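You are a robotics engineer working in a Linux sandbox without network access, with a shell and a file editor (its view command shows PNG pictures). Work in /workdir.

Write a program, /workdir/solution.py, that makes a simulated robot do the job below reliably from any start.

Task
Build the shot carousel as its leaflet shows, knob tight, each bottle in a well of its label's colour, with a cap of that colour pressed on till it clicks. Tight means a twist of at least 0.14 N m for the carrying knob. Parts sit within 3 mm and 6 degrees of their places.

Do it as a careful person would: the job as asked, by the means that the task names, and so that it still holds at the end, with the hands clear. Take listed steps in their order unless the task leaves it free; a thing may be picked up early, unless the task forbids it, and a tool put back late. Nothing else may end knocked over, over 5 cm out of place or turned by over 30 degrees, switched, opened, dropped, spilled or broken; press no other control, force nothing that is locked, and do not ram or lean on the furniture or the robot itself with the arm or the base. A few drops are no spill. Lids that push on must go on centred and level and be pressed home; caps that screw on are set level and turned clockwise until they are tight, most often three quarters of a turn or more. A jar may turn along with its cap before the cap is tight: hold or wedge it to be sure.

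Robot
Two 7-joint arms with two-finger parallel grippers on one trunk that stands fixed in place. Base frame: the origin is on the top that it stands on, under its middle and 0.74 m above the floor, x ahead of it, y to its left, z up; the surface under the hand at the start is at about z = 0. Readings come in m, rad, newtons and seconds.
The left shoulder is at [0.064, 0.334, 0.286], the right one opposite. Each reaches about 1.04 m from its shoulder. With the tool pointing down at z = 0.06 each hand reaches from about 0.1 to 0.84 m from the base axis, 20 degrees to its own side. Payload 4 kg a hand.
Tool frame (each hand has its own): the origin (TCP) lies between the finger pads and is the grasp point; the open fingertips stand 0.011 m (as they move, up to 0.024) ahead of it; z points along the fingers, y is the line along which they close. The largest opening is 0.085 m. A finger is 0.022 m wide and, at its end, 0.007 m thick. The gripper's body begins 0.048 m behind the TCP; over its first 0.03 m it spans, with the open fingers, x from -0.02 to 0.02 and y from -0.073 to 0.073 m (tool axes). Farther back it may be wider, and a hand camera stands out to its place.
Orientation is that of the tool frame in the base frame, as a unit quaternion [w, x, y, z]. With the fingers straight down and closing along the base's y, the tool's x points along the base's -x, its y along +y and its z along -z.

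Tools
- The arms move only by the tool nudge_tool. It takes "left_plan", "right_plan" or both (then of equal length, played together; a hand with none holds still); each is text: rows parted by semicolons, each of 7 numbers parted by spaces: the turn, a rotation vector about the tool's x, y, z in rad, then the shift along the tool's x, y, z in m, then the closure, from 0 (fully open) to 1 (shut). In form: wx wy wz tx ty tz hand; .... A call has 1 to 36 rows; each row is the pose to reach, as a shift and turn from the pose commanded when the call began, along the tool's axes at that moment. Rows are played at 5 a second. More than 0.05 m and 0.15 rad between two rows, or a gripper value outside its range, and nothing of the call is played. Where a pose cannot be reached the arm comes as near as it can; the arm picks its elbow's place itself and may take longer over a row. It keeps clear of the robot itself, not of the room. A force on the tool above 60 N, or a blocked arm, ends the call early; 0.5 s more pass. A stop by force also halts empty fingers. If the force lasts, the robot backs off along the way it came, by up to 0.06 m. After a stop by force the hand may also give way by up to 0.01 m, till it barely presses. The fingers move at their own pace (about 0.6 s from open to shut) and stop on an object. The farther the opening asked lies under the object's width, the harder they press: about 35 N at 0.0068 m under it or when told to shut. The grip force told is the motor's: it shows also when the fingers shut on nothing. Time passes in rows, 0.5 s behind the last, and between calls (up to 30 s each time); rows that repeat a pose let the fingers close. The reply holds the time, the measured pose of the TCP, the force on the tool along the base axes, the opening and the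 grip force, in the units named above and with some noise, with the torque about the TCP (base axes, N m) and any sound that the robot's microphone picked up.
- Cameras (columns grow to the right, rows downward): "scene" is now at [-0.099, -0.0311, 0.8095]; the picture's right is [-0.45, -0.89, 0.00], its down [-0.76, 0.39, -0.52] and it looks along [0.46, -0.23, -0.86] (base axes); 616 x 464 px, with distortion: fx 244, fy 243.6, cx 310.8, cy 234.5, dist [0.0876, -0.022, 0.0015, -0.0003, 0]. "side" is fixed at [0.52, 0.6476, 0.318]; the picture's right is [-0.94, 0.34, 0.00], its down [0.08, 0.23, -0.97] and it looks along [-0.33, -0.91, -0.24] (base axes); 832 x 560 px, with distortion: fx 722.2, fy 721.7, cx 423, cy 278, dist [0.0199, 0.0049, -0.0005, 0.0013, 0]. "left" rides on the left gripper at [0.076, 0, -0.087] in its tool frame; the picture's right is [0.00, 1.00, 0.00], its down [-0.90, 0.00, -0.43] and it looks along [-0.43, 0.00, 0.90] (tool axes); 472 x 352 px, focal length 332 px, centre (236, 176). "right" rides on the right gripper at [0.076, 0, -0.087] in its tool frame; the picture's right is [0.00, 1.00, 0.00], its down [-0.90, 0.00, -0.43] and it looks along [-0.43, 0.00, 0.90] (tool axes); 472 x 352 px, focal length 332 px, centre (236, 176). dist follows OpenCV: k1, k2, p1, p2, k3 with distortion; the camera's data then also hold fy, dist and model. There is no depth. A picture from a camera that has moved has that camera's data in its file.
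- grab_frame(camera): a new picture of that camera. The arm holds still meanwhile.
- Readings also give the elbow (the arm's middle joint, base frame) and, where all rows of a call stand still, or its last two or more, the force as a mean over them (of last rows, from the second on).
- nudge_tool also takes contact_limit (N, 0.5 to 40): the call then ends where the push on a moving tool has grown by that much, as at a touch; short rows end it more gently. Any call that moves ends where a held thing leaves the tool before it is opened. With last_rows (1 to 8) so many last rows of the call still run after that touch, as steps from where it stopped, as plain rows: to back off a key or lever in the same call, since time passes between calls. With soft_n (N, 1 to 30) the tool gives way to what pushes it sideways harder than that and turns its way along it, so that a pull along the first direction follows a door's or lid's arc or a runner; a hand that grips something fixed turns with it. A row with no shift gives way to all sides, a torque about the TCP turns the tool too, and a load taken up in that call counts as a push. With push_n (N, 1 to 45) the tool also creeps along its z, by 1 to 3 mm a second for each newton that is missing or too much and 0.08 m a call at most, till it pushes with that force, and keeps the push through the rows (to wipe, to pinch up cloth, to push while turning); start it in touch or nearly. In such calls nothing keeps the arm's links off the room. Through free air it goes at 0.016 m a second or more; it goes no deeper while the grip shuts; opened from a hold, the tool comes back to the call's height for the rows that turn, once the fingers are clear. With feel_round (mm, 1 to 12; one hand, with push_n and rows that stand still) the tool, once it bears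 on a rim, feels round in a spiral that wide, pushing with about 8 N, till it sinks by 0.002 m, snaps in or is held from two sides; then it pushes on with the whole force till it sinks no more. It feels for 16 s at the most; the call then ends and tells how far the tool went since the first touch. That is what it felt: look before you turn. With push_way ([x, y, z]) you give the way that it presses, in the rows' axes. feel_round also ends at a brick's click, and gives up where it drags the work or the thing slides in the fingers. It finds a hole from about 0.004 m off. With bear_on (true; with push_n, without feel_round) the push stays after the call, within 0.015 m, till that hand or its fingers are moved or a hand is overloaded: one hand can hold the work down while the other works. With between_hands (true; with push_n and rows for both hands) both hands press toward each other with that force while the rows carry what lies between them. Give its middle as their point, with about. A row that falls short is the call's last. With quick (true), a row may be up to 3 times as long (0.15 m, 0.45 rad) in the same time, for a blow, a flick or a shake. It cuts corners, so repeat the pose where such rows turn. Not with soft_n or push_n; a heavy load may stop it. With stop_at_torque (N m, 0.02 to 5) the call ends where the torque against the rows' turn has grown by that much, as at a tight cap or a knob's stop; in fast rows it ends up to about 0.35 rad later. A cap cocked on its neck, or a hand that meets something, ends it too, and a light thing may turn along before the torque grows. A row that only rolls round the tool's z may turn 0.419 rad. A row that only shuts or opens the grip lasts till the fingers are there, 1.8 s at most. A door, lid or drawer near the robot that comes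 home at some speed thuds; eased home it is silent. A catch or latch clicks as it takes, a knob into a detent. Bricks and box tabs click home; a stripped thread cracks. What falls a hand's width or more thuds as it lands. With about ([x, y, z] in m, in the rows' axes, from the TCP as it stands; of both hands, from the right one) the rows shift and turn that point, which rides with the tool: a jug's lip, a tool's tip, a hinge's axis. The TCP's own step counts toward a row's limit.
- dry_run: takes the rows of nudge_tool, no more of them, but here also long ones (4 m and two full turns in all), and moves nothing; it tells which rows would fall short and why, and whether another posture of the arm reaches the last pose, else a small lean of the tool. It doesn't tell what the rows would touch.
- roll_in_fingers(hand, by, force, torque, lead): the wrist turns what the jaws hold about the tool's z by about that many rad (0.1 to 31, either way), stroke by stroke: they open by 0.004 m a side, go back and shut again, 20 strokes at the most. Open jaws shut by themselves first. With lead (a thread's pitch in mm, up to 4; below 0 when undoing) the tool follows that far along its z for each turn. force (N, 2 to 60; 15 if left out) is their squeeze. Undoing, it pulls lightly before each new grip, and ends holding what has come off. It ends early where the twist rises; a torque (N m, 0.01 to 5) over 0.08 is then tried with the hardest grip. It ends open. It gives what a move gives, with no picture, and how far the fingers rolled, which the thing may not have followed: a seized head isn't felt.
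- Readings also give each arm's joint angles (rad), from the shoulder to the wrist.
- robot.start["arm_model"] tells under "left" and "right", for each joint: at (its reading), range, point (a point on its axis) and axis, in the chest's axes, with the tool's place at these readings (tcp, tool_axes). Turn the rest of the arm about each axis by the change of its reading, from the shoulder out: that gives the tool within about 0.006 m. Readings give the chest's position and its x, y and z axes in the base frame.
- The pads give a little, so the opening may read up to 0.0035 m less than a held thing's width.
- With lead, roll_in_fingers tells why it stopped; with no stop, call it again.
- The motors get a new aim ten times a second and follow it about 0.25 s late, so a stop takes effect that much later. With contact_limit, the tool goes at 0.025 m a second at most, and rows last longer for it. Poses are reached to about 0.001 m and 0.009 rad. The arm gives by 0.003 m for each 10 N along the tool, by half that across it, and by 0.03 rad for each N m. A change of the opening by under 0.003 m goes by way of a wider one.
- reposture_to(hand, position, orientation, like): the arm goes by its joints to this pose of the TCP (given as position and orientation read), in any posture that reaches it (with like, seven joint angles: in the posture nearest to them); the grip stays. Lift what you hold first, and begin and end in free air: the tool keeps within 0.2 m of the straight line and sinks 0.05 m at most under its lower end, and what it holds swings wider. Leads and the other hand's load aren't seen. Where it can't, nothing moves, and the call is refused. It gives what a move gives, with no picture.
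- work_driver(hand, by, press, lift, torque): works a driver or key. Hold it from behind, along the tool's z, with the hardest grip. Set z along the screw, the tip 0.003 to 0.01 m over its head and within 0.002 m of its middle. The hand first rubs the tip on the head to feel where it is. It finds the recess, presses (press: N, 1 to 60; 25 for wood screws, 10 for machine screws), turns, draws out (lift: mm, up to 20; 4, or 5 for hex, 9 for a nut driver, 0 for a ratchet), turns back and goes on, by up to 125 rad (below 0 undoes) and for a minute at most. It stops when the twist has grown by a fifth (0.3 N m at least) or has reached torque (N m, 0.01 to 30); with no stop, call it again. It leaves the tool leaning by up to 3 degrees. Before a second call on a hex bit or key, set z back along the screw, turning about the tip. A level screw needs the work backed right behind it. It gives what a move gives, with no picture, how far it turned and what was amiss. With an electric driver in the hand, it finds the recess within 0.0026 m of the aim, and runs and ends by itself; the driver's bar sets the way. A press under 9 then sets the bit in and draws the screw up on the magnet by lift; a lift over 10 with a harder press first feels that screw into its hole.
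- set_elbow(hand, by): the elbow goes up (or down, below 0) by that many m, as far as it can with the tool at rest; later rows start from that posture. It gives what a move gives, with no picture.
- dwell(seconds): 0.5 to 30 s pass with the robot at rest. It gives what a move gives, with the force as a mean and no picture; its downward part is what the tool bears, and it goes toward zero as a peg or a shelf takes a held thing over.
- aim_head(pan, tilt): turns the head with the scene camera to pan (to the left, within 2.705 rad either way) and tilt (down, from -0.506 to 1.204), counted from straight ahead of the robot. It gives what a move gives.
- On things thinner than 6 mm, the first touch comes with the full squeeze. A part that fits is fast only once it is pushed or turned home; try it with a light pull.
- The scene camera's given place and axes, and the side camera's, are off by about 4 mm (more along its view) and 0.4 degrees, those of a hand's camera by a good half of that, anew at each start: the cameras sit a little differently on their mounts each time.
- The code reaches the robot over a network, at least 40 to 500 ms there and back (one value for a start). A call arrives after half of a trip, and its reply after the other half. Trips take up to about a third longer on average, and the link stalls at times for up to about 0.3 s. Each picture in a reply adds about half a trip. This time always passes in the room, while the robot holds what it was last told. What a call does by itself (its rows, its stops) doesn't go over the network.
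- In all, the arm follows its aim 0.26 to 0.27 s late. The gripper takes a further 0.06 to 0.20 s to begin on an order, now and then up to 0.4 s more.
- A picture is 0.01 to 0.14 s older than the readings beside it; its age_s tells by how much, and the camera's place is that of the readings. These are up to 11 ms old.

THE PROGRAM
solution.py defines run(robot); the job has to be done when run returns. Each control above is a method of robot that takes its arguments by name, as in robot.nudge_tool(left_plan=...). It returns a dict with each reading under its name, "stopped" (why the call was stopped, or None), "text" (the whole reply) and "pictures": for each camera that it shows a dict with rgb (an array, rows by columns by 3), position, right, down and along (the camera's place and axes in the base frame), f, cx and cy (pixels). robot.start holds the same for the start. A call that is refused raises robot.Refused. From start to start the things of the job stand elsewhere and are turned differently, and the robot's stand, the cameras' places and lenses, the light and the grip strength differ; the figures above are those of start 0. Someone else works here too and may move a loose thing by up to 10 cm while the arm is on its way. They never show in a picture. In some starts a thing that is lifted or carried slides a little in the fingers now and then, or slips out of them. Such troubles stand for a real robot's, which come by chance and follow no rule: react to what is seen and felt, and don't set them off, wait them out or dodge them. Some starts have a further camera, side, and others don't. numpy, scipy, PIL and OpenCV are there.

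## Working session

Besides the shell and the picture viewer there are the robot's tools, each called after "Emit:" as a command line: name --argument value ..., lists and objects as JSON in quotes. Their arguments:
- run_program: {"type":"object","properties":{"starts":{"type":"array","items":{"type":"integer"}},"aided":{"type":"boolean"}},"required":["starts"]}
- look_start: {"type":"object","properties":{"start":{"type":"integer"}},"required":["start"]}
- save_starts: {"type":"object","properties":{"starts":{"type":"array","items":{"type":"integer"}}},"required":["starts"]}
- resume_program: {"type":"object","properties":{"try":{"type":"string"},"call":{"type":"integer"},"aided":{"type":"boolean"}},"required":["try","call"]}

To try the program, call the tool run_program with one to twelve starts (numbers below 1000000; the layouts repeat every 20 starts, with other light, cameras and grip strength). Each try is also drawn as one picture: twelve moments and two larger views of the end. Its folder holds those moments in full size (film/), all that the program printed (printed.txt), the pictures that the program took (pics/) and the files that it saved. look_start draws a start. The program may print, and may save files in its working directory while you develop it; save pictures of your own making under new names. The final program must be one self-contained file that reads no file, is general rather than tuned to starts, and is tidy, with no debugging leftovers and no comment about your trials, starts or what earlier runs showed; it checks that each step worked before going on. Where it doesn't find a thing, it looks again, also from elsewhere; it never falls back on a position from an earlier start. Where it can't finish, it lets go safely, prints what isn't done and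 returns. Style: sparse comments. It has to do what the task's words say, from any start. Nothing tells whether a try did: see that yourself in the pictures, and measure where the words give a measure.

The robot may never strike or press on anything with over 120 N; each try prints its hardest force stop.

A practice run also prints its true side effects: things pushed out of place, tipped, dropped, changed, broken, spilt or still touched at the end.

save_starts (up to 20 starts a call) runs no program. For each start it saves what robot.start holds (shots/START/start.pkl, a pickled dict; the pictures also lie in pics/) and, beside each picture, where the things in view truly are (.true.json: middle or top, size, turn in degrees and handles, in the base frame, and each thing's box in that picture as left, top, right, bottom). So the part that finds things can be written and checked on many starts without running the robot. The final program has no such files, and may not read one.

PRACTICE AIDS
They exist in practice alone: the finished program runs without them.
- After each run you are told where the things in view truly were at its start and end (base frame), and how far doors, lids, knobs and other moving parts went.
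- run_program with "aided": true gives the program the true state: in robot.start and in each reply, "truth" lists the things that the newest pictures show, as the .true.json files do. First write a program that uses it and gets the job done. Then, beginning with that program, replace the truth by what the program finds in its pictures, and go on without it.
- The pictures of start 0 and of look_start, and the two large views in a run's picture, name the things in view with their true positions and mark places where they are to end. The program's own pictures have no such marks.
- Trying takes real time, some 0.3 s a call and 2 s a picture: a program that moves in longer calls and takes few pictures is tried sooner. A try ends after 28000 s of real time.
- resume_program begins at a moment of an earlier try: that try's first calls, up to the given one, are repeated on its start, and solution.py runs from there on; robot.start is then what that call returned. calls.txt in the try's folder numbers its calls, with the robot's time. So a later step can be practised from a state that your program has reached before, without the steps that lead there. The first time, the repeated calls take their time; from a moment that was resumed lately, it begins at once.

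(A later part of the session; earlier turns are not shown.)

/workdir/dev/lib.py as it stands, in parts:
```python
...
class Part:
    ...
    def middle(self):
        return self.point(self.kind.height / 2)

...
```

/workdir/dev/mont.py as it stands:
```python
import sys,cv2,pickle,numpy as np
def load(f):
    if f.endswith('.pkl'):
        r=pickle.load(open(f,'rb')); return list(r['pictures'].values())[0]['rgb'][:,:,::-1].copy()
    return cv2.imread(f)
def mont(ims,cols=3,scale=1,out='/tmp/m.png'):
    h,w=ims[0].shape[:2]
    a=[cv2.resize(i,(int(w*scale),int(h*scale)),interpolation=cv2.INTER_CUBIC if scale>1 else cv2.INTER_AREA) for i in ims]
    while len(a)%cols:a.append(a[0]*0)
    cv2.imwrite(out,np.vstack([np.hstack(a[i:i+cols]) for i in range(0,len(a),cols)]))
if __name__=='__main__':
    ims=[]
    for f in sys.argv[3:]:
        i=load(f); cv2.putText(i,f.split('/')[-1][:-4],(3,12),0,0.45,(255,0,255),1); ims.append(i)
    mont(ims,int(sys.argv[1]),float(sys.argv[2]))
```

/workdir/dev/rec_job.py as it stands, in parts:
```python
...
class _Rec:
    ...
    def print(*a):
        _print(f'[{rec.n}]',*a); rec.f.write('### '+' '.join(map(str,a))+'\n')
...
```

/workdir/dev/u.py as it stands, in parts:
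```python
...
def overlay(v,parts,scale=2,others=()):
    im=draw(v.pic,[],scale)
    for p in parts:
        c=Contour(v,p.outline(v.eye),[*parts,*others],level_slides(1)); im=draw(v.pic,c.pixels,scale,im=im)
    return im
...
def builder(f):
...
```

Emit:
run_program --starts '[50,51,52,53,54,55,56,57,58,59]'

```text
start 50: the program ran to its end; ended at 1095 s after 539 calls; force stops 0; side effects: none; picture: runs/025_start50/film.png
truly, at the start (base frame, m): carousel foot middle [0.325, 0.038, 0.075], turned -88.0 degrees; bearing ring middle [0.434, 0.236, 0.006], turned -1.0 degrees; day turntable middle [0.263, 0.275, 0.027], turned -79.0 degrees; ginger shot bottle middle [0.333, -0.383, 0.042], turned -12.0 degrees; turmeric shot bottle middle [0.129, -0.178, 0.042], turned 83.0 degrees; ginger shot bottle middle [0.556, -0.206, 0.042], turned 90.0 degrees; turmeric shot bottle middle [0.382, -0.309, 0.042], turned -8.0 degrees; ginger shot bottle middle [0.447, -0.088, 0.042], turned -98.0 degrees; turmeric shot bottle middle [0.287, -0.09, 0.042], turned 175.0 degrees; ginger shot bottle middle [0.505, -0.063, 0.042], turned 167.0 degrees; column sleeve middle [0.444, 0.095, 0.025], turned 98.0 degrees; green shot cap middle [0.046, -0.177, 0.009], turned 169.0 degrees; orange shot cap middle [0.208, -0.039, 0.009], turned 13.0 degrees; green shot cap middle [0.355, -0.087, 0.009], turned -129.0 degrees; orange shot cap middle [0.445, -0.156, 0.009], turned 98.0 degrees; green shot cap middle [0.241, -0.153, 0.009], turned 26.0 degrees
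truly, at the end (base frame, m): carousel foot middle [0.324, 0.038, 0.075], turned -88.0 degrees; bearing ring middle [0.325, 0.037, 0.026], turned -57.0 degrees; day turntable middle [0.324, 0.038, 0.059], turned -86.0 degrees; ginger shot bottle middle [0.262, 0.033, 0.08], turned -38.0 degrees; turmeric shot bottle middle [0.282, 0.085, 0.08], turned 115.0 degrees; ginger shot bottle middle [0.382, 0.015, 0.08], turned 45.0 degrees; turmeric shot bottle middle [0.344, -0.024, 0.08], turned 52.0 degrees; ginger shot bottle middle [0.289, -0.014, 0.08], turned -99.0 degrees; turmeric shot bottle middle [0.378, 0.069, 0.08], turned -155.0 degrees; ginger shot bottle middle [0.333, 0.101, 0.08], turned -159.0 degrees; column sleeve middle [0.324, 0.038, 0.111], turned 115.0 degrees; green shot cap middle [0.333, 0.101, 0.116], turned -133.0 degrees; orange shot cap middle [0.282, 0.085, 0.116], turned 43.0 degrees; green shot cap middle [0.289, -0.014, 0.116], turned 168.0 degrees; orange shot cap middle [0.378, 0.069, 0.116], turned 84.0 degrees; green shot cap middle [0.262, 0.033, 0.116], turned 41.0 degrees
[312] Trying again: the right hand was stopped on its way.
[313] Trying again: the ginger bottle has slipped out of the fingers.
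[539] The carousel is built.
real 1398 cpu 58

start 51: the program ran to its end; ended at 965 s after 531 calls; force stops 0; side effects: none; picture: runs/025_start51/film.png
truly, at the start (base frame, m): carousel foot middle [0.34, 0.06, 0.075], turned -90.0 degrees; bearing ring middle [0.471, 0.112, 0.006], turned 42.0 degrees; day turntable middle [0.326, 0.288, 0.027], turned -93.0 degrees; ginger shot bottle middle [0.259, -0.233, 0.042], turned -114.0 degrees; turmeric shot bottle middle [0.37, -0.073, 0.042], turned 14.0 degrees; ginger shot bottle middle [0.086, 0.03, 0.042], turned -108.0 degrees; turmeric shot bottle middle [0.183, -0.272, 0.042], turned -2.0 degrees; ginger shot bottle middle [0.344, -0.175, 0.042], turned 86.0 degrees; turmeric shot bottle middle [0.142, -0.055, 0.042], turned 101.0 degrees; ginger shot bottle middle [0.561, -0.195, 0.042], turned -62.0 degrees; column sleeve middle [0.145, 0.098, 0.025], turned -153.0 degrees; green shot cap middle [0.453, -0.099, 0.009], turned 45.0 degrees; orange shot cap middle [0.17, -0.147, 0.009], turned 159.0 degrees; green shot cap middle [0.463, -0.246, 0.009], turned -153.0 degrees; orange shot cap middle [0.152, -0.328, 0.009], turned -3.0 degrees; green shot cap middle [0.216, -0.04, 0.009], turned -151.0 degrees
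truly, at the end (base frame, m): carousel foot middle [0.34, 0.061, 0.075], turned -90.0 degrees; bearing ring middle [0.34, 0.06, 0.026], turned 9.0 degrees; day turntable middle [0.34, 0.06, 0.059], turned -140.0 degrees; ginger shot bottle middle [0.299, 0.108, 0.08], turned -130.0 degrees; turmeric shot bottle middle [0.301, 0.009, 0.08], turned 42.0 degrees; ginger shot bottle middle [0.277, 0.06, 0.08], turned -125.0 degrees; turmeric shot bottle middle [0.398, 0.035, 0.08], turned -78.0 degrees; ginger shot bottle middle [0.355, -0.002, 0.08], turned 99.0 degrees; turmeric shot bottle middle [0.353, 0.122, 0.08], turned 70.0 degrees; ginger shot bottle middle [0.397, 0.089, 0.08], turned -63.0 degrees; column sleeve middle [0.34, 0.06, 0.111], turned 176.0 degrees; green shot cap middle [0.355, -0.002, 0.116], turned 28.0 degrees; orange shot cap middle [0.398, 0.035, 0.116], turned -156.0 degrees; green shot cap middle [0.397, 0.089, 0.116], turned -108.0 degrees; orange shot cap middle [0.353, 0.122, 0.116], turned -2.0 degrees; green shot cap middle [0.299, 0.108, 0.116], turned -136.0 degrees
[531] The carousel is built.
real 1215 cpu 59

start 52: the program ran to its end; ended at 1117 s after 556 calls; force stops 0; side effects: none; picture: runs/025_start52/film.png
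truly, at the start (base frame, m): carousel foot middle [0.328, 0.063, 0.075], turned -89.0 degrees; bearing ring middle [0.497, 0.032, 0.006], turned 173.0 degrees; day turntable middle [0.32, 0.279, 0.027], turned 81.0 degrees; ginger shot bottle middle [0.06, -0.122, 0.042], turned -74.0 degrees; turmeric shot bottle middle [0.174, -0.095, 0.042], turned 157.0 degrees; ginger shot bottle middle [0.181, -0.304, 0.042], turned -81.0 degrees; turmeric shot bottle middle [0.297, -0.057, 0.042], turned 40.0 degrees; ginger shot bottle middle [0.508, -0.181, 0.042], turned 163.0 degrees; turmeric shot bottle middle [0.267, -0.226, 0.042], turned -67.0 degrees; ginger shot bottle middle [0.33, -0.146, 0.042], turned -29.0 degrees; column sleeve middle [0.506, 0.217, 0.025], turned -64.0 degrees; green shot cap middle [0.371, -0.278, 0.009], turned 69.0 degrees; orange shot cap middle [0.18, -0.233, 0.009], turned 59.0 degrees; green shot cap middle [0.207, -0.035, 0.009], turned -43.0 degrees; orange shot cap middle [0.335, -0.216, 0.009], turned -40.0 degrees; green shot cap middle [0.442, -0.112, 0.009], turned -115.0 degrees
truly, at the end (base frame, m): carousel foot middle [0.329, 0.063, 0.075], turned -89.0 degrees; bearing ring middle [0.328, 0.063, 0.026], turned 161.0 degrees; day turntable middle [0.328, 0.062, 0.059], turned 36.0 degrees; ginger shot bottle middle [0.271, 0.037, 0.08], turned -29.0 degrees; turmeric shot bottle middle [0.274, 0.092, 0.08], turned -173.0 degrees; ginger shot bottle middle [0.366, 0.011, 0.08], turned 128.0 degrees; turmeric shot bottle middle [0.311, 0.002, 0.08], turned 54.0 degrees; ginger shot bottle middle [0.319, 0.125, 0.08], turned -122.0 degrees; turmeric shot bottle middle [0.371, 0.11, 0.08], turned -144.0 degrees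; ginger shot bottle middle [0.392, 0.058, 0.08], turned -30.0 degrees; column sleeve middle [0.328, 0.062, 0.111], turned -100.0 degrees; green shot cap middle [0.271, 0.037, 0.116], turned 82.0 degrees; orange shot cap middle [0.311, 0.002, 0.116], turned 14.0 degrees; green shot cap middle [0.319, 0.125, 0.116], turned -44.0 degrees; orange shot cap middle [0.371, 0.11, 0.116], turned 63.0 degrees; green shot cap middle [0.366, 0.011, 0.116], turned -103.0 degrees
[556] The carousel is built.
real 1389 cpu 62

start 53: the program ran to its end; ended at 1098 s after 577 calls; force stops 0; side effects: none; picture: runs/025_start53/film.png
truly, at the start (base frame, m): carousel foot middle [0.325, -0.003, 0.075], turned -89.0 degrees; bearing ring middle [0.475, 0.135, 0.006], turned -90.0 degrees; day turntable middle [0.317, 0.236, 0.027], turned -95.0 degrees; ginger shot bottle middle [0.509, -0.252, 0.042], turned 151.0 degrees; turmeric shot bottle middle [0.452, -0.051, 0.042], turned 40.0 degrees; ginger shot bottle middle [0.303, -0.287, 0.042], turned 89.0 degrees; turmeric shot bottle middle [0.253, -0.175, 0.042], turned -88.0 degrees; ginger shot bottle middle [0.164, -0.019, 0.042], turned 19.0 degrees; turmeric shot bottle middle [0.342, -0.162, 0.042], turned -9.0 degrees; ginger shot bottle middle [0.428, -0.227, 0.042], turned 115.0 degrees; column sleeve middle [0.206, 0.041, 0.025], turned -125.0 degrees; green shot cap middle [0.104, -0.121, 0.009], turned -92.0 degrees; orange shot cap middle [0.243, -0.33, 0.009], turned -4.0 degrees; green shot cap middle [0.344, -0.342, 0.009], turned 70.0 degrees; orange shot cap middle [0.4, -0.16, 0.009], turned 123.0 degrees; green shot cap middle [0.159, -0.242, 0.009], turned 6.0 degrees
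truly, at the end (base frame, m): carousel foot middle [0.326, -0.003, 0.075], turned -89.0 degrees; bearing ring middle [0.326, -0.003, 0.026], turned -15.0 degrees; day turntable middle [0.326, -0.003, 0.059], turned -140.0 degrees; ginger shot bottle middle [0.34, -0.064, 0.08], turned -149.0 degrees; turmeric shot bottle middle [0.383, -0.028, 0.08], turned -39.0 degrees; ginger shot bottle middle [0.286, 0.046, 0.08], turned 164.0 degrees; turmeric shot bottle middle [0.337, 0.06, 0.08], turned -45.0 degrees; ginger shot bottle middle [0.262, -0.005, 0.08], turned 34.0 degrees; turmeric shot bottle middle [0.288, -0.052, 0.08], turned 21.0 degrees; ginger shot bottle middle [0.382, 0.027, 0.08], turned 145.0 degrees; column sleeve middle [0.326, -0.003, 0.111], turned -64.0 degrees; green shot cap middle [0.262, -0.005, 0.116], turned -47.0 degrees; orange shot cap middle [0.383, -0.028, 0.116], turned 26.0 degrees; green shot cap middle [0.382, 0.027, 0.116], turned 55.0 degrees; orange shot cap middle [0.337, 0.06, 0.116], turned 152.0 degrees; green shot cap middle [0.286, 0.046, 0.116], turned 35.0 degrees
[577] The carousel is built.
real 1358 cpu 63

start 54: the program ran to its end; ended at 1173 s after 582 calls; force stops 0; side effects: none; picture: runs/025_start54/film.png
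truly, at the start (base frame, m): carousel foot middle [0.297, 0.098, 0.075], turned -91.0 degrees; bearing ring middle [0.444, 0.278, 0.006], turned -111.0 degrees; day turntable middle [0.235, 0.338, 0.027], turned -3.0 degrees; ginger shot bottle middle [0.182, -0.033, 0.042], turned 53.0 degrees; turmeric shot bottle middle [0.289, -0.021, 0.042], turned 100.0 degrees; ginger shot bottle middle [0.227, -0.287, 0.042], turned 161.0 degrees; turmeric shot bottle middle [0.206, -0.105, 0.042], turned -13.0 degrees; ginger shot bottle middle [0.412, -0.079, 0.042], turned 86.0 degrees; turmeric shot bottle middle [0.355, -0.287, 0.042], turned -4.0 degrees; ginger shot bottle middle [0.151, -0.31, 0.042], turned -154.0 degrees; column sleeve middle [0.453, 0.138, 0.025], turned 139.0 degrees; green shot cap middle [0.124, -0.228, 0.009], turned -72.0 degrees; orange shot cap middle [0.079, -0.066, 0.009], turned -83.0 degrees; green shot cap middle [0.163, 0.061, 0.009], turned 162.0 degrees; orange shot cap middle [0.132, -0.152, 0.009], turned 149.0 degrees; green shot cap middle [0.453, 0.021, 0.009], turned 107.0 degrees
truly, at the end (base frame, m): carousel foot middle [0.298, 0.098, 0.075], turned -91.0 degrees; bearing ring middle [0.297, 0.097, 0.026], turned -153.0 degrees; day turntable middle [0.298, 0.098, 0.059], turned -18.0 degrees; ginger shot bottle middle [0.279, 0.037, 0.08], turned 38.0 degrees; turmeric shot bottle middle [0.361, 0.091, 0.08], turned 130.0 degrees; ginger shot bottle middle [0.333, 0.045, 0.08], turned 10.0 degrees; turmeric shot bottle middle [0.29, 0.16, 0.08], turned 16.0 degrees; ginger shot bottle middle [0.341, 0.143, 0.08], turned 101.0 degrees; turmeric shot bottle middle [0.238, 0.075, 0.08], turned 39.0 degrees; ginger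 shot bottle middle [0.244, 0.131, 0.08], turned -48.0 degrees; column sleeve middle [0.298, 0.098, 0.111], turned 154.0 degrees; green shot cap middle [0.279, 0.037, 0.116], turned -87.0 degrees; orange shot cap middle [0.29, 0.16, 0.116], turned -8.0 degrees; green shot cap middle [0.244, 0.131, 0.116], turned 119.0 degrees; orange shot cap middle [0.238, 0.075, 0.116], turned -151.0 degrees; green shot cap middle [0.333, 0.045, 0.116], turned 91.0 degrees
[435] Trying again: the fingers did not close on the green cap.
[582] The carousel is built.
real 1444 cpu 74

start 55: the program ran to its end; ended at 1786 s after 860 calls; force stops 0; side effects: none; picture: runs/025_start55/film.png
truly, at the start (base frame, m): carousel foot middle [0.34, -0.34, 0.075], turned -90.0 degrees; bearing ring middle [0.49, -0.296, 0.006], turned -109.0 degrees; day turntable middle [0.305, -0.116, 0.027], turned 8.0 degrees; ginger shot bottle middle [0.255, -0.61, 0.042], turned 85.0 degrees; turmeric shot bottle middle [0.457, -0.538, 0.042], turned 79.0 degrees; ginger shot bottle middle [0.493, -0.609, 0.042], turned -122.0 degrees; turmeric shot bottle middle [0.117, -0.482, 0.042], turned 122.0 degrees; ginger shot bottle middle [0.198, -0.371, 0.042], turned 69.0 degrees; turmeric shot bottle middle [0.183, -0.579, 0.042], turned 60.0 degrees; ginger shot bottle middle [0.279, -0.706, 0.042], turned 175.0 degrees; column sleeve middle [0.473, -0.369, 0.025], turned 29.0 degrees; green shot cap middle [0.239, -0.455, 0.009], turned -145.0 degrees; orange shot cap middle [0.433, -0.644, 0.009], turned -81.0 degrees; green shot cap middle [0.329, -0.626, 0.009], turned -44.0 degrees; orange shot cap middle [0.175, -0.498, 0.009], turned -171.0 degrees; green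 shot cap middle [0.092, -0.623, 0.009], turned -12.0 degrees
truly, at the end (base frame, m): carousel foot middle [0.34, -0.34, 0.075], turned -90.0 degrees; bearing ring middle [0.341, -0.34, 0.026], turned -118.0 degrees; day turntable middle [0.34, -0.34, 0.059], turned -40.0 degrees; ginger shot bottle middle [0.3, -0.389, 0.08], turned 125.0 degrees; turmeric shot bottle middle [0.278, -0.338, 0.08], turned 106.0 degrees; ginger shot bottle middle [0.398, -0.315, 0.08], turned -96.0 degrees; turmeric shot bottle middle [0.397, -0.37, 0.08], turned 164.0 degrees; ginger shot bottle middle [0.304, -0.29, 0.08], turned 168.0 degrees; turmeric shot bottle middle [0.357, -0.279, 0.08], turned 132.0 degrees; ginger shot bottle middle [0.353, -0.401, 0.08], turned 156.0 degrees; column sleeve middle [0.34, -0.34, 0.111], turned 23.0 degrees; green shot cap middle [0.398, -0.315, 0.116], turned -102.0 degrees; orange shot cap middle [0.278, -0.338, 0.116], turned -30.0 degrees; green shot cap middle [0.3, -0.389, 0.116], turned -3.0 degrees; orange shot cap middle [0.397, -0.37, 0.116], turned -156.0 degrees; green shot cap middle [0.304, -0.29, 0.116], turned 105.0 degrees
[313] Trying again: the ginger bottle has slipped out of the fingers.
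[490] Trying again: the right hand was stopped on its way.
[491] Trying again: the orange cap has slipped out of the fingers.
[530] Trying again: the right hand was stopped on its way.
[531] Trying again: the orange cap has slipped out of the fingers.
[555] Trying again: the fingers met something at the orange cap.
[570] Trying again: the fingers met something at the orange cap.
[585] Trying again: the fingers met something at the orange cap.
[687] Trying again: the orange cap has slipped out of the fingers.
[856] Stopping: no loose orange cap was found.
[860] Not done: 1 x orange cap not in place.
real 2172 cpu 165

start 56: the program ran to its end; ended at 1051 s after 580 calls; force stops 0; side effects: none; picture: runs/025_start56/film.png
truly, at the start (base frame, m): carousel foot middle [0.29, 0.113, 0.075], turned 93.0 degrees; bearing ring middle [0.428, 0.229, 0.006], turned -89.0 degrees; day turntable middle [0.267, 0.327, 0.027], turned -98.0 degrees; ginger shot bottle middle [0.42, 0.096, 0.042], turned -32.0 degrees; turmeric shot bottle middle [0.288, -0.217, 0.042], turned -21.0 degrees; ginger shot bottle middle [0.038, -0.242, 0.042], turned -70.0 degrees; turmeric shot bottle middle [0.36, -0.271, 0.042], turned 0.0 degrees; ginger shot bottle middle [0.302, -0.055, 0.042], turned -97.0 degrees; turmeric shot bottle middle [0.4, -0.126, 0.042], turned -62.0 degrees; ginger shot bottle middle [0.396, -0.186, 0.042], turned 96.0 degrees; column sleeve middle [0.43, 0.002, 0.025], turned -85.0 degrees; green shot cap middle [0.076, 0.07, 0.009], turned -103.0 degrees; orange shot cap middle [0.556, -0.091, 0.009], turned 55.0 degrees; green shot cap middle [0.152, -0.062, 0.009], turned 109.0 degrees; orange shot cap middle [0.155, -0.159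, 0.009], turned 109.0 degrees; green shot cap middle [0.119, 0.148, 0.009], turned -94.0 degrees
truly, at the end (base frame, m): carousel foot middle [0.29, 0.113, 0.075], turned 93.0 degrees; bearing ring middle [0.29, 0.113, 0.026], turned -120.0 degrees; day turntable middle [0.289, 0.113, 0.059], turned -113.0 degrees; ginger shot bottle middle [0.331, 0.065, 0.08], turned -76.0 degrees; turmeric shot bottle middle [0.278, 0.05, 0.08], turned 8.0 degrees; ginger shot bottle middle [0.327, 0.164, 0.08], turned 52.0 degrees; turmeric shot bottle middle [0.274, 0.174, 0.08], turned 60.0 degrees; ginger shot bottle middle [0.231, 0.137, 0.08], turned -81.0 degrees; turmeric shot bottle middle [0.353, 0.115, 0.08], turned -61.0 degrees; ginger shot bottle middle [0.235, 0.083, 0.08], turned 112.0 degrees; column sleeve middle [0.289, 0.113, 0.111], turned -57.0 degrees; green shot cap middle [0.331, 0.065, 0.116], turned 135.0 degrees; orange shot cap middle [0.353, 0.115, 0.116], turned -66.0 degrees; green shot cap middle [0.231, 0.137, 0.116], turned 140.0 degrees; orange shot cap middle [0.274, 0.174, 0.116], turned 166.0 degrees; green shot cap middle [0.235, 0.083, 0.116], turned -109.0 degrees
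[580] The carousel is built.
real 1303 cpu 65

start 57: the program ran to its end; ended at 1041 s after 590 calls; force stops 0; side effects: none; picture: runs/025_start57/film.png
truly, at the start (base frame, m): carousel foot middle [0.312, -0.033, 0.075], turned -94.0 degrees; bearing ring middle [0.467, -0.101, 0.006], turned 170.0 degrees; day turntable middle [0.342, 0.2, 0.027], turned -88.0 degrees; ginger shot bottle middle [0.362, -0.29, 0.042], turned -165.0 degrees; turmeric shot bottle middle [0.183, -0.143, 0.042], turned -109.0 degrees; ginger shot bottle middle [0.436, -0.358, 0.042], turned 12.0 degrees; turmeric shot bottle middle [0.271, -0.308, 0.042], turned -24.0 degrees; ginger shot bottle middle [0.164, 0.02, 0.042], turned 82.0 degrees; turmeric shot bottle middle [0.43, 0.032, 0.042], turned 102.0 degrees; ginger shot bottle middle [0.485, -0.3, 0.042], turned -81.0 degrees; column sleeve middle [0.491, 0.187, 0.025], turned 130.0 degrees; green shot cap middle [0.117, -0.143, 0.009], turned 110.0 degrees; orange shot cap middle [0.174, -0.35, 0.009], turned -116.0 degrees; green shot cap middle [0.365, -0.351, 0.009], turned 18.0 degrees; orange shot cap middle [0.377, -0.417, 0.009], turned -164.0 degrees; green shot cap middle [0.099, -0.422, 0.009], turned -139.0 degrees
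truly, at the end (base frame, m): carousel foot middle [0.312, -0.033, 0.075], turned -95.0 degrees; bearing ring middle [0.312, -0.033, 0.026], turned 151.0 degrees; day turntable middle [0.312, -0.033, 0.059], turned -119.0 degrees; ginger shot bottle middle [0.355, 0.014, 0.08], turned -120.0 degrees; turmeric shot bottle middle [0.293, -0.093, 0.08], turned -109.0 degrees; ginger shot bottle middle [0.258, -0.002, 0.08], turned 87.0 degrees; turmeric shot bottle middle [0.374, -0.036, 0.08], turned 81.0 degrees; ginger shot bottle middle [0.253, -0.056, 0.08], turned 7.0 degrees; turmeric shot bottle middle [0.302, 0.03, 0.08], turned 103.0 degrees; ginger shot bottle middle [0.349, -0.084, 0.08], turned 23.0 degrees; column sleeve middle [0.311, -0.033, 0.111], turned 77.0 degrees; green shot cap middle [0.258, -0.002, 0.116], turned 131.0 degrees; orange shot cap middle [0.374, -0.036, 0.116], turned -100.0 degrees; green shot cap middle [0.349, -0.084, 0.116], turned 62.0 degrees; orange shot cap middle [0.302, 0.03, 0.116], turned -75.0 degrees; green shot cap middle [0.355, 0.014, 0.116], turned -63.0 degrees
[414] Trying again: the fingers did not close on the green cap.
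[590] The carousel is built.
real 1314 cpu 61

start 58: the program ran to its end; ended at 975 s after 551 calls; force stops 0; side effects: none; picture: runs/025_start58/film.png
truly, at the start (base frame, m): carousel foot middle [0.359, -0.153, 0.075], turned -84.0 degrees; bearing ring middle [0.495, 0.001, 0.006], turned -96.0 degrees; day turntable middle [0.301, 0.077, 0.027], turned -102.0 degrees; ginger shot bottle middle [0.284, -0.467, 0.042], turned -176.0 degrees; turmeric shot bottle middle [0.191, -0.416, 0.042], turned -135.0 degrees; ginger shot bottle middle [0.182, -0.164, 0.042], turned 130.0 degrees; turmeric shot bottle middle [0.391, -0.295, 0.042], turned 55.0 degrees; ginger shot bottle middle [0.484, -0.306, 0.042], turned -169.0 degrees; turmeric shot bottle middle [0.199, -0.228, 0.042], turned 114.0 degrees; ginger shot bottle middle [0.093, -0.473, 0.042], turned 11.0 degrees; column sleeve middle [0.482, -0.078, 0.025], turned -155.0 degrees; green shot cap middle [0.32, -0.357, 0.009], turned 48.0 degrees; orange shot cap middle [0.416, -0.407, 0.009], turned -141.0 degrees; green shot cap middle [0.066, -0.19, 0.009], turned -161.0 degrees; orange shot cap middle [0.555, -0.507, 0.009], turned 101.0 degrees; green shot cap middle [0.183, -0.084, 0.009], turned -159.0 degrees
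truly, at the end (base frame, m): carousel foot middle [0.359, -0.153, 0.075], turned -84.0 degrees; bearing ring middle [0.358, -0.154, 0.026], turned -103.0 degrees; day turntable middle [0.359, -0.153, 0.059], turned -129.0 degrees; ginger shot bottle middle [0.297, -0.166, 0.08], turned -146.0 degrees; turmeric shot bottle middle [0.419, -0.168, 0.08], turned -58.0 degrees; ginger shot bottle middle [0.311, -0.114, 0.08], turned 77.0 degrees; turmeric shot bottle middle [0.332, -0.211, 0.08], turned 103.0 degrees; ginger shot bottle middle [0.409, -0.115, 0.08], turned -155.0 degrees; turmeric shot bottle middle [0.358, -0.091, 0.08], turned 146.0 degrees; ginger shot bottle middle [0.384, -0.211, 0.08], turned 60.0 degrees; column sleeve middle [0.359, -0.154, 0.111], turned -148.0 degrees; green shot cap middle [0.384, -0.211, 0.116], turned 91.0 degrees; orange shot cap middle [0.419, -0.168, 0.116], turned -95.0 degrees; green shot cap middle [0.409, -0.115, 0.116], turned 170.0 degrees; orange shot cap middle [0.358, -0.091, 0.116], turned 175.0 degrees; green shot cap middle [0.311, -0.114, 0.116], turned -142.0 degrees
[283] Trying again: the ginger bottle has slipped out of the fingers.
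[551] The carousel is built.
real 1223 cpu 59

start 59: the program ran to its end; ended at 1014 s after 570 calls; force stops 0; side effects: none; picture: runs/025_start59/film.png
truly, at the start (base frame, m): carousel foot middle [0.285, 0.121, 0.075], turned -92.0 degrees; bearing ring middle [0.448, 0.243, 0.006], turned -86.0 degrees; day turntable middle [0.231, 0.357, 0.027], turned -90.0 degrees; ginger shot bottle middle [0.293, -0.083, 0.042], turned 104.0 degrees; turmeric shot bottle middle [0.44, 0.043, 0.042], turned -21.0 degrees; ginger shot bottle middle [0.172, 0.16, 0.042], turned -97.0 degrees; turmeric shot bottle middle [0.147, -0.307, 0.042], turned -133.0 degrees; ginger shot bottle middle [0.264, -0.323, 0.042], turned -64.0 degrees; turmeric shot bottle middle [0.314, -0.159, 0.042], turned -117.0 degrees; ginger shot bottle middle [0.19, -0.048, 0.042], turned 26.0 degrees; column sleeve middle [0.438, 0.115, 0.025], turned -109.0 degrees; green shot cap middle [0.383, -0.209, 0.009], turned -179.0 degrees; orange shot cap middle [0.191, -0.211, 0.009], turned -159.0 degrees; green shot cap middle [0.135, -0.135, 0.009], turned -149.0 degrees; orange shot cap middle [0.254, -0.001, 0.009], turned 79.0 degrees; green shot cap middle [0.48, -0.18, 0.009], turned 179.0 degrees
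truly, at the end (base frame, m): carousel foot middle [0.285, 0.121, 0.075], turned -93.0 degrees; bearing ring middle [0.285, 0.121, 0.026], turned -120.0 degrees; day turntable middle [0.285, 0.121, 0.059], turned -104.0 degrees; ginger shot bottle middle [0.333, 0.082, 0.08], turned -180.0 degrees; turmeric shot bottle middle [0.283, 0.058, 0.08], turned 9.0 degrees; ginger shot bottle middle [0.313, 0.178, 0.08], turned -111.0 degrees; turmeric shot bottle middle [0.346, 0.134, 0.08], turned -103.0 degrees; ginger shot bottle middle [0.223, 0.137, 0.08], turned -4.0 degrees; turmeric shot bottle middle [0.258, 0.179, 0.08], turned -56.0 degrees; ginger shot bottle middle [0.234, 0.084, 0.08], turned -17.0 degrees; column sleeve middle [0.285, 0.121, 0.111], turned -92.0 degrees; green shot cap middle [0.313, 0.178, 0.116], turned -133.0 degrees; orange shot cap middle [0.283, 0.058, 0.116], turned -160.0 degrees; green shot cap middle [0.223, 0.137, 0.116], turned -119.0 degrees; orange shot cap middle [0.346, 0.134, 0.116], turned 31.0 degrees; green shot cap middle [0.234, 0.084, 0.116], turned -134.0 degrees
[570] The carousel is built.
real 1277 cpu 64
```

```bash
cd /workdir; S='s/ E\[[^]]*\]//; s/Tz[^ ]* //'; dev/lg 025_start55 484 600 150 | sed "$S" | grep -v "settle\|view_of/grip\|withdraw"; dev/lg 025_start55 680 700 150 | sed "$S"; ls runs/025_start55/film | tail -3
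```

```text
484 pick/make_sure/approach/picture PIC held=None
485 step/pick/reach_round/move t1034 r [432.7, -641.5, 27.8] F[0.7, 0.2, -0.4] w47.3  
487 step/pick/close_on/grip t1037 r [433.3, -643.5, 28.1] F[0.6, -0.5, 0.2] w30.1  
488 advance/step/pick/move t1039 r [434.5, -642.2, 137.3] F[0.5, 0.0, -0.1] w30.1  
490 hover/<genexpr>/carry/travel t1043 r [293.8, -372.4, 204.0] F[0.0, 0.0, 0.4] w0.0 thud STOP10: the held thing left the tool
### Trying again: the right hand was stopped on its way.
491 advance/get_clear/check_hold/grip t1044 r [294.7, -373.1, 203.9] F[-1.0, 0.1, -0.2] w0.0  
### Trying again: the orange cap has slipped out of the fingers.
493 advance/find_carousel/view_of/travel t1047 r [340.4, -339.5, 324.5] F[-0.1, 0.7, -1.1] w0.0  
496 advance/find_carousel/view_of/picture PIC held=None
498 pick/make_sure/approach/travel t1055 r [375.6, -520.5, 118.9] F[0.0, 0.3, -0.2] w46.8  
500 pick/make_sure/approach/picture PIC held=None
501 step/pick/reach_round/move t1063 r [375.3, -520.2, 28.8] F[-0.5, -0.5, 0.1] w46.8  
502 step/pick/close_on/grip t1065 r [375.2, -520.1, 28.7] F[-0.3, 0.2, 0.4] w30.2  
503 advance/step/pick/move t1067 r [375.6, -519.8, 138.3] F[0.7, 0.1, 0.2] w30.2  
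505 hover/<genexpr>/carry/travel t1071 r [279.7, -340.1, 214.6] F[0.1, -0.6, -0.5] w30.2  
507 step/hover/look_at_held/picture PIC held=('orange cap', [-0.6, 0.0, 28.7], -0.001)
508 run/advance/step/insert t1076 r [278.8, -339.3, 159.0] F[0.3, 0.5, -0.8] w30.2  
513 step/insert/lower/move t1083 r [277.9, -339.3, 135.9] F[0.2, -0.2, 0.0] w30.2 snap STOP9: touch
514 advance/step/press_cap/press t1086 r [278.3, -338.9, 135.3] F[-3.5, -0.5, 13.9] w30.2  
515 advance/step/let_go/grip t1088 r [278.4, -339.1, 135.9] F[0.0, -0.9, -0.3] w41.3  
518 run/advance/step/picture PIC held=None
520 pick/make_sure/approach/travel t1098 r [90.4, -737.1, 113.9] F[-0.7, -0.2, 0.0] w47.5  
521 make_sure/approach/travel/move t1099 r [90.6, -737.2, 114.3] F[-1.5, 0.0, 0.1] w47.5  
523 pick/make_sure/approach/picture PIC held=None
524 step/pick/reach_round/move t1107 r [90.5, -737.3, 24.0] F[-0.4, -0.5, 0.1] w47.5  
527 step/pick/close_on/grip t1110 r [90.9, -736.3, 26.7] F[-1.0, 0.6, 0.6] w30.8  
528 advance/step/pick/move t1113 r [90.7, -736.6, 133.6] F[0.1, 0.4, 0.4] w30.8  
530 hover/<genexpr>/carry/travel t1117 r [303.9, -485.5, 183.2] F[0.3, -0.4, 0.8] w0.0 thud STOP12: the held thing left the tool
### Trying again: the right hand was stopped on its way.
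531 advance/get_clear/check_hold/grip t1118 r [302.4, -486.2, 183.1] F[0.4, -0.5, 0.1] w0.0  
### Trying again: the orange cap has slipped out of the fingers.
533 advance/find_carousel/view_of/travel t1121 r [339.6, -341.8, 324.6] F[0.6, 0.6, 0.4] w0.0  
536 advance/find_carousel/view_of/picture PIC held=None
538 step/clear_doubts/view_of/travel t1131 r [85.8, -731.6, 266.0] F[0.6, -0.8, -0.1] w84.6  
539 clear_doubts/view_of/travel/move t1132 r [86.1, -731.3, 266.1] F[0.0, 0.9, 0.3] w84.6  
541 step/clear_doubts/view_of/picture PIC held=None
543 step/clear_doubts/view_of/travel t1139 r [26.2, -770.3, 255.9] F[0.1, 0.7, -0.5] w84.6  
544 clear_doubts/view_of/travel/move t1140 r [26.2, -770.1, 255.9] F[-0.1, 0.1, 0.3] w84.6  
546 step/clear_doubts/view_of/picture PIC held=None
548 step/clear_doubts/view_of/travel t1149 r [320.1, -554.9, 254.4] F[0.2, -0.7, 0.0] w84.6  
550 step/clear_doubts/view_of/picture PIC held=None
552 pick/make_sure/approach/travel t1156 r [179.3, -511.9, 118.9] F[0.1, -1.2, 0.1] w46.8  
554 pick/make_sure/approach/picture PIC held=None
555 step/pick/reach_round/move t1166 r [170.8, -497.2, 41.0] F[-0.1, 1.1, 1.0] w46.8  STOP20: touch
### Trying again: the fingers met something at the orange cap.
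558 advance/find_carousel/view_of/travel t1172 r [341.6, -341.0, 324.4] F[0.5, 0.1, 0.2] w46.8  
561 advance/find_carousel/view_of/picture PIC held=None
563 step/clear_doubts/view_of/travel t1181 r [190.7, -564.2, 254.0] F[-0.2, 0.1, 0.0] w84.7  
565 step/clear_doubts/view_of/picture PIC held=None
567 pick/make_sure/approach/travel t1188 r [181.5, -511.4, 117.4] F[0.2, 0.5, 0.2] w46.7  
569 pick/make_sure/approach/picture PIC held=None
570 step/pick/reach_round/move t1197 r [174.7, -498.9, 41.1] F[-0.1, -0.3, 1.8] w46.7  STOP19: touch
### Trying again: the fingers met something at the orange cap.
573 advance/find_carousel/view_of/travel t1204 r [338.2, -341.6, 327.4] F[-0.5, -0.2, 0.4] w46.7  
576 advance/find_carousel/view_of/picture PIC held=None
578 step/clear_doubts/view_of/travel t1212 r [190.1, -564.3, 255.3] F[-0.1, 0.2, -0.1] w84.6  
580 step/clear_doubts/view_of/picture PIC held=None
582 pick/make_sure/approach/travel t1220 r [162.0, -530.5, 113.6] F[-1.0, -0.8, 0.1] w47.0  
584 pick/make_sure/approach/picture PIC held=None
585 step/pick/reach_round/move t1229 r [169.5, -497.8, 35.6] F[0.2, -0.3, 1.2] w47.0  STOP21: touch
### Trying again: the fingers met something at the orange cap.
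588 advance/find_carousel/view_of/travel t1236 r [341.3, -340.9, 324.4] F[-0.4, 0.6, -0.7] w47.0  
591 advance/find_carousel/view_of/picture PIC held=None
593 step/clear_doubts/view_of/travel t1245 r [209.0, -434.1, 253.8] F[-0.6, 0.5, 0.5] w84.7  
595 step/clear_doubts/view_of/picture PIC held=None
597 pick/make_sure/approach/travel t1254 r [208.0, -487.8, 113.5] F[0.1, 0.9, -0.7] w46.8  
599 pick/make_sure/approach/picture PIC held=None
600 step/pick/reach_round/move t1263 r [174.2, -495.2, 30.6] F[0.2, 0.0, -0.4] w46.8  
680 step/pick/close_on/grip t1441 r [279.4, -624.3, 28.6] F[0.1, -0.5, 0.2] w30.7  
681 advance/step/pick/move t1443 r [279.4, -623.7, 137.8] F[-0.8, -0.7, 0.4] w30.7  
682 carry/travel/straighten/reposture t1446 r [360.3, -478.0, 188.8] F[0.8, 0.9, 0.7] w0.0 thud stopped (right hand): the held thin
684 hover/<genexpr>/carry/travel t1451 r [359.1, -283.1, 212.9] F[0.0, -0.3, -0.1] w0.0  
686 step/hover/look_at_held/picture PIC held=('orange cap', [-0.4, 0.0, 28.6], -0.002)
687 hover/look_at_held/check_hold/grip t1454 r [359.1, -283.0, 212.8] F[0.3, -0.1, 0.5] w0.0  
### Trying again: the orange cap has slipped out of the fingers.
689 advance/find_carousel/view_of/travel t1457 r [338.2, -341.7, 323.2] F[0.9, 0.3, 0.0] w0.0  
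690 advance/find_carousel/view_of/grip t1459 r [338.3, -341.6, 322.8] F[0.2, -0.2, 0.6] w85.4  
692 advance/find_carousel/view_of/picture PIC held=None
694 step/clear_doubts/view_of/travel t1467 r [327.9, -576.1, 253.3] F[-0.2, -1.0, -0.1] w85.4  
696 step/clear_doubts/view_of/picture PIC held=None
698 step/clear_doubts/view_of/travel t1475 r [339.5, -661.3, 253.5] F[0.5, -0.3, -1.0] w85.4  
700 step/clear_doubts/view_of/picture PIC held=None
09_1197s.png
10_1483s.png
11_1786s.png
```

```bash
cd /workdir && cat > /tmp/d4.py <<'E'
from u import *
ims=[]
for n in (536,554,565,569,584,599,692,696,700):
    b=builder(f'/workdir/runs/025_start55/g{n:04d}.pkl'); w=b.world
    print(n,[(p.kind.name[:4],p.stance,p.middle[:2].round(3),v) for p,v in w.loose.items()])
    im=overlay(b.view,[],1); cv2.putText(im,str(n),(5,20),0,.7,(255,0,0),2); ims.append(im)
mont(ims,3)
E
dev/py /tmp/d4.py; S='s/ E\[[^]]*\]//; s/Tz[^ ]* //'; dev/lg 025_start55 600 680 150 | sed "$S" | grep "close_on/grip\|lower\|held=("
```

```text
536 [('oran', 1, array([ 0.175, -0.497]), 24), ('oran', 1, array([ 0.302, -0.486]), 0), ('oran', 1, array([ 0.091, -0.736]), 0)]
554 [('oran', 1, array([ 0.172, -0.495]), 26)]
565 [('oran', 1, array([ 0.172, -0.495]), 0)]
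569 [('oran', 1, array([ 0.172, -0.495]), 1)]
584 [('oran', 1, array([ 0.172, -0.495]), 1)]
599 [('oran', 1, array([ 0.172, -0.496]), 1)]
692 [('oran', 1, array([ 0.359, -0.283]), 0), ('oran', 1, array([ 0.28 , -0.624]), 0)]
696 [('oran', 1, array([ 0.359, -0.283]), 0), ('oran', 1, array([ 0.28 , -0.624]), 0)]
700 [('oran', 1, array([ 0.359, -0.283]), 0), ('oran', 1, array([ 0.28 , -0.624]), -1)]
601 step/pick/close_on/grip t1265 r [174.5, -495.3, 30.7] F[-0.6, 0.4, 0.0] w30.5  
606 step/hover/look_at_held/picture PIC held=('orange cap', [9.4, 0.0, 29.4], -0.391)
609 step/insert/lower/move t1282 r [399.4, -368.8, 137.6] F[0.2, 1.8, 0.6] w30.5 snap STOP9: touch
647 move_aside/pick/close_on/grip t1358 r [200.6, -491.3, 27.4] F[-0.6, -1.0, -0.4] w30.7  
652 <genexpr>/try_spot/look_at_held/picture PIC held=('orange cap', [-2.6, 0.0, 16.1], 0.713)
653 try_spot/<genexpr>/lower/move t1375 r [295.2, -616.4, 29.4] F[0.1, 0.2, 0.7] w30.7  STOP31: touch
663 move_aside/pick/close_on/grip t1397 r [264.8, -639.9, 28.1] F[0.0, -0.3, 0.2] w30.7  
669 <genexpr>/try_spot/look_at_held/picture PIC held=('orange cap', [-10.2, 0.0, 28.7], 0.697)
670 try_spot/<genexpr>/lower/move t1420 r [288.7, -618.9, 29.3] F[0.3, -0.1, 0.1] w30.7  STOP31: touch
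680 step/pick/close_on/grip t1441 r [279.4, -624.3, 28.6] F[0.1, -0.5, 0.2] w30.7  
```

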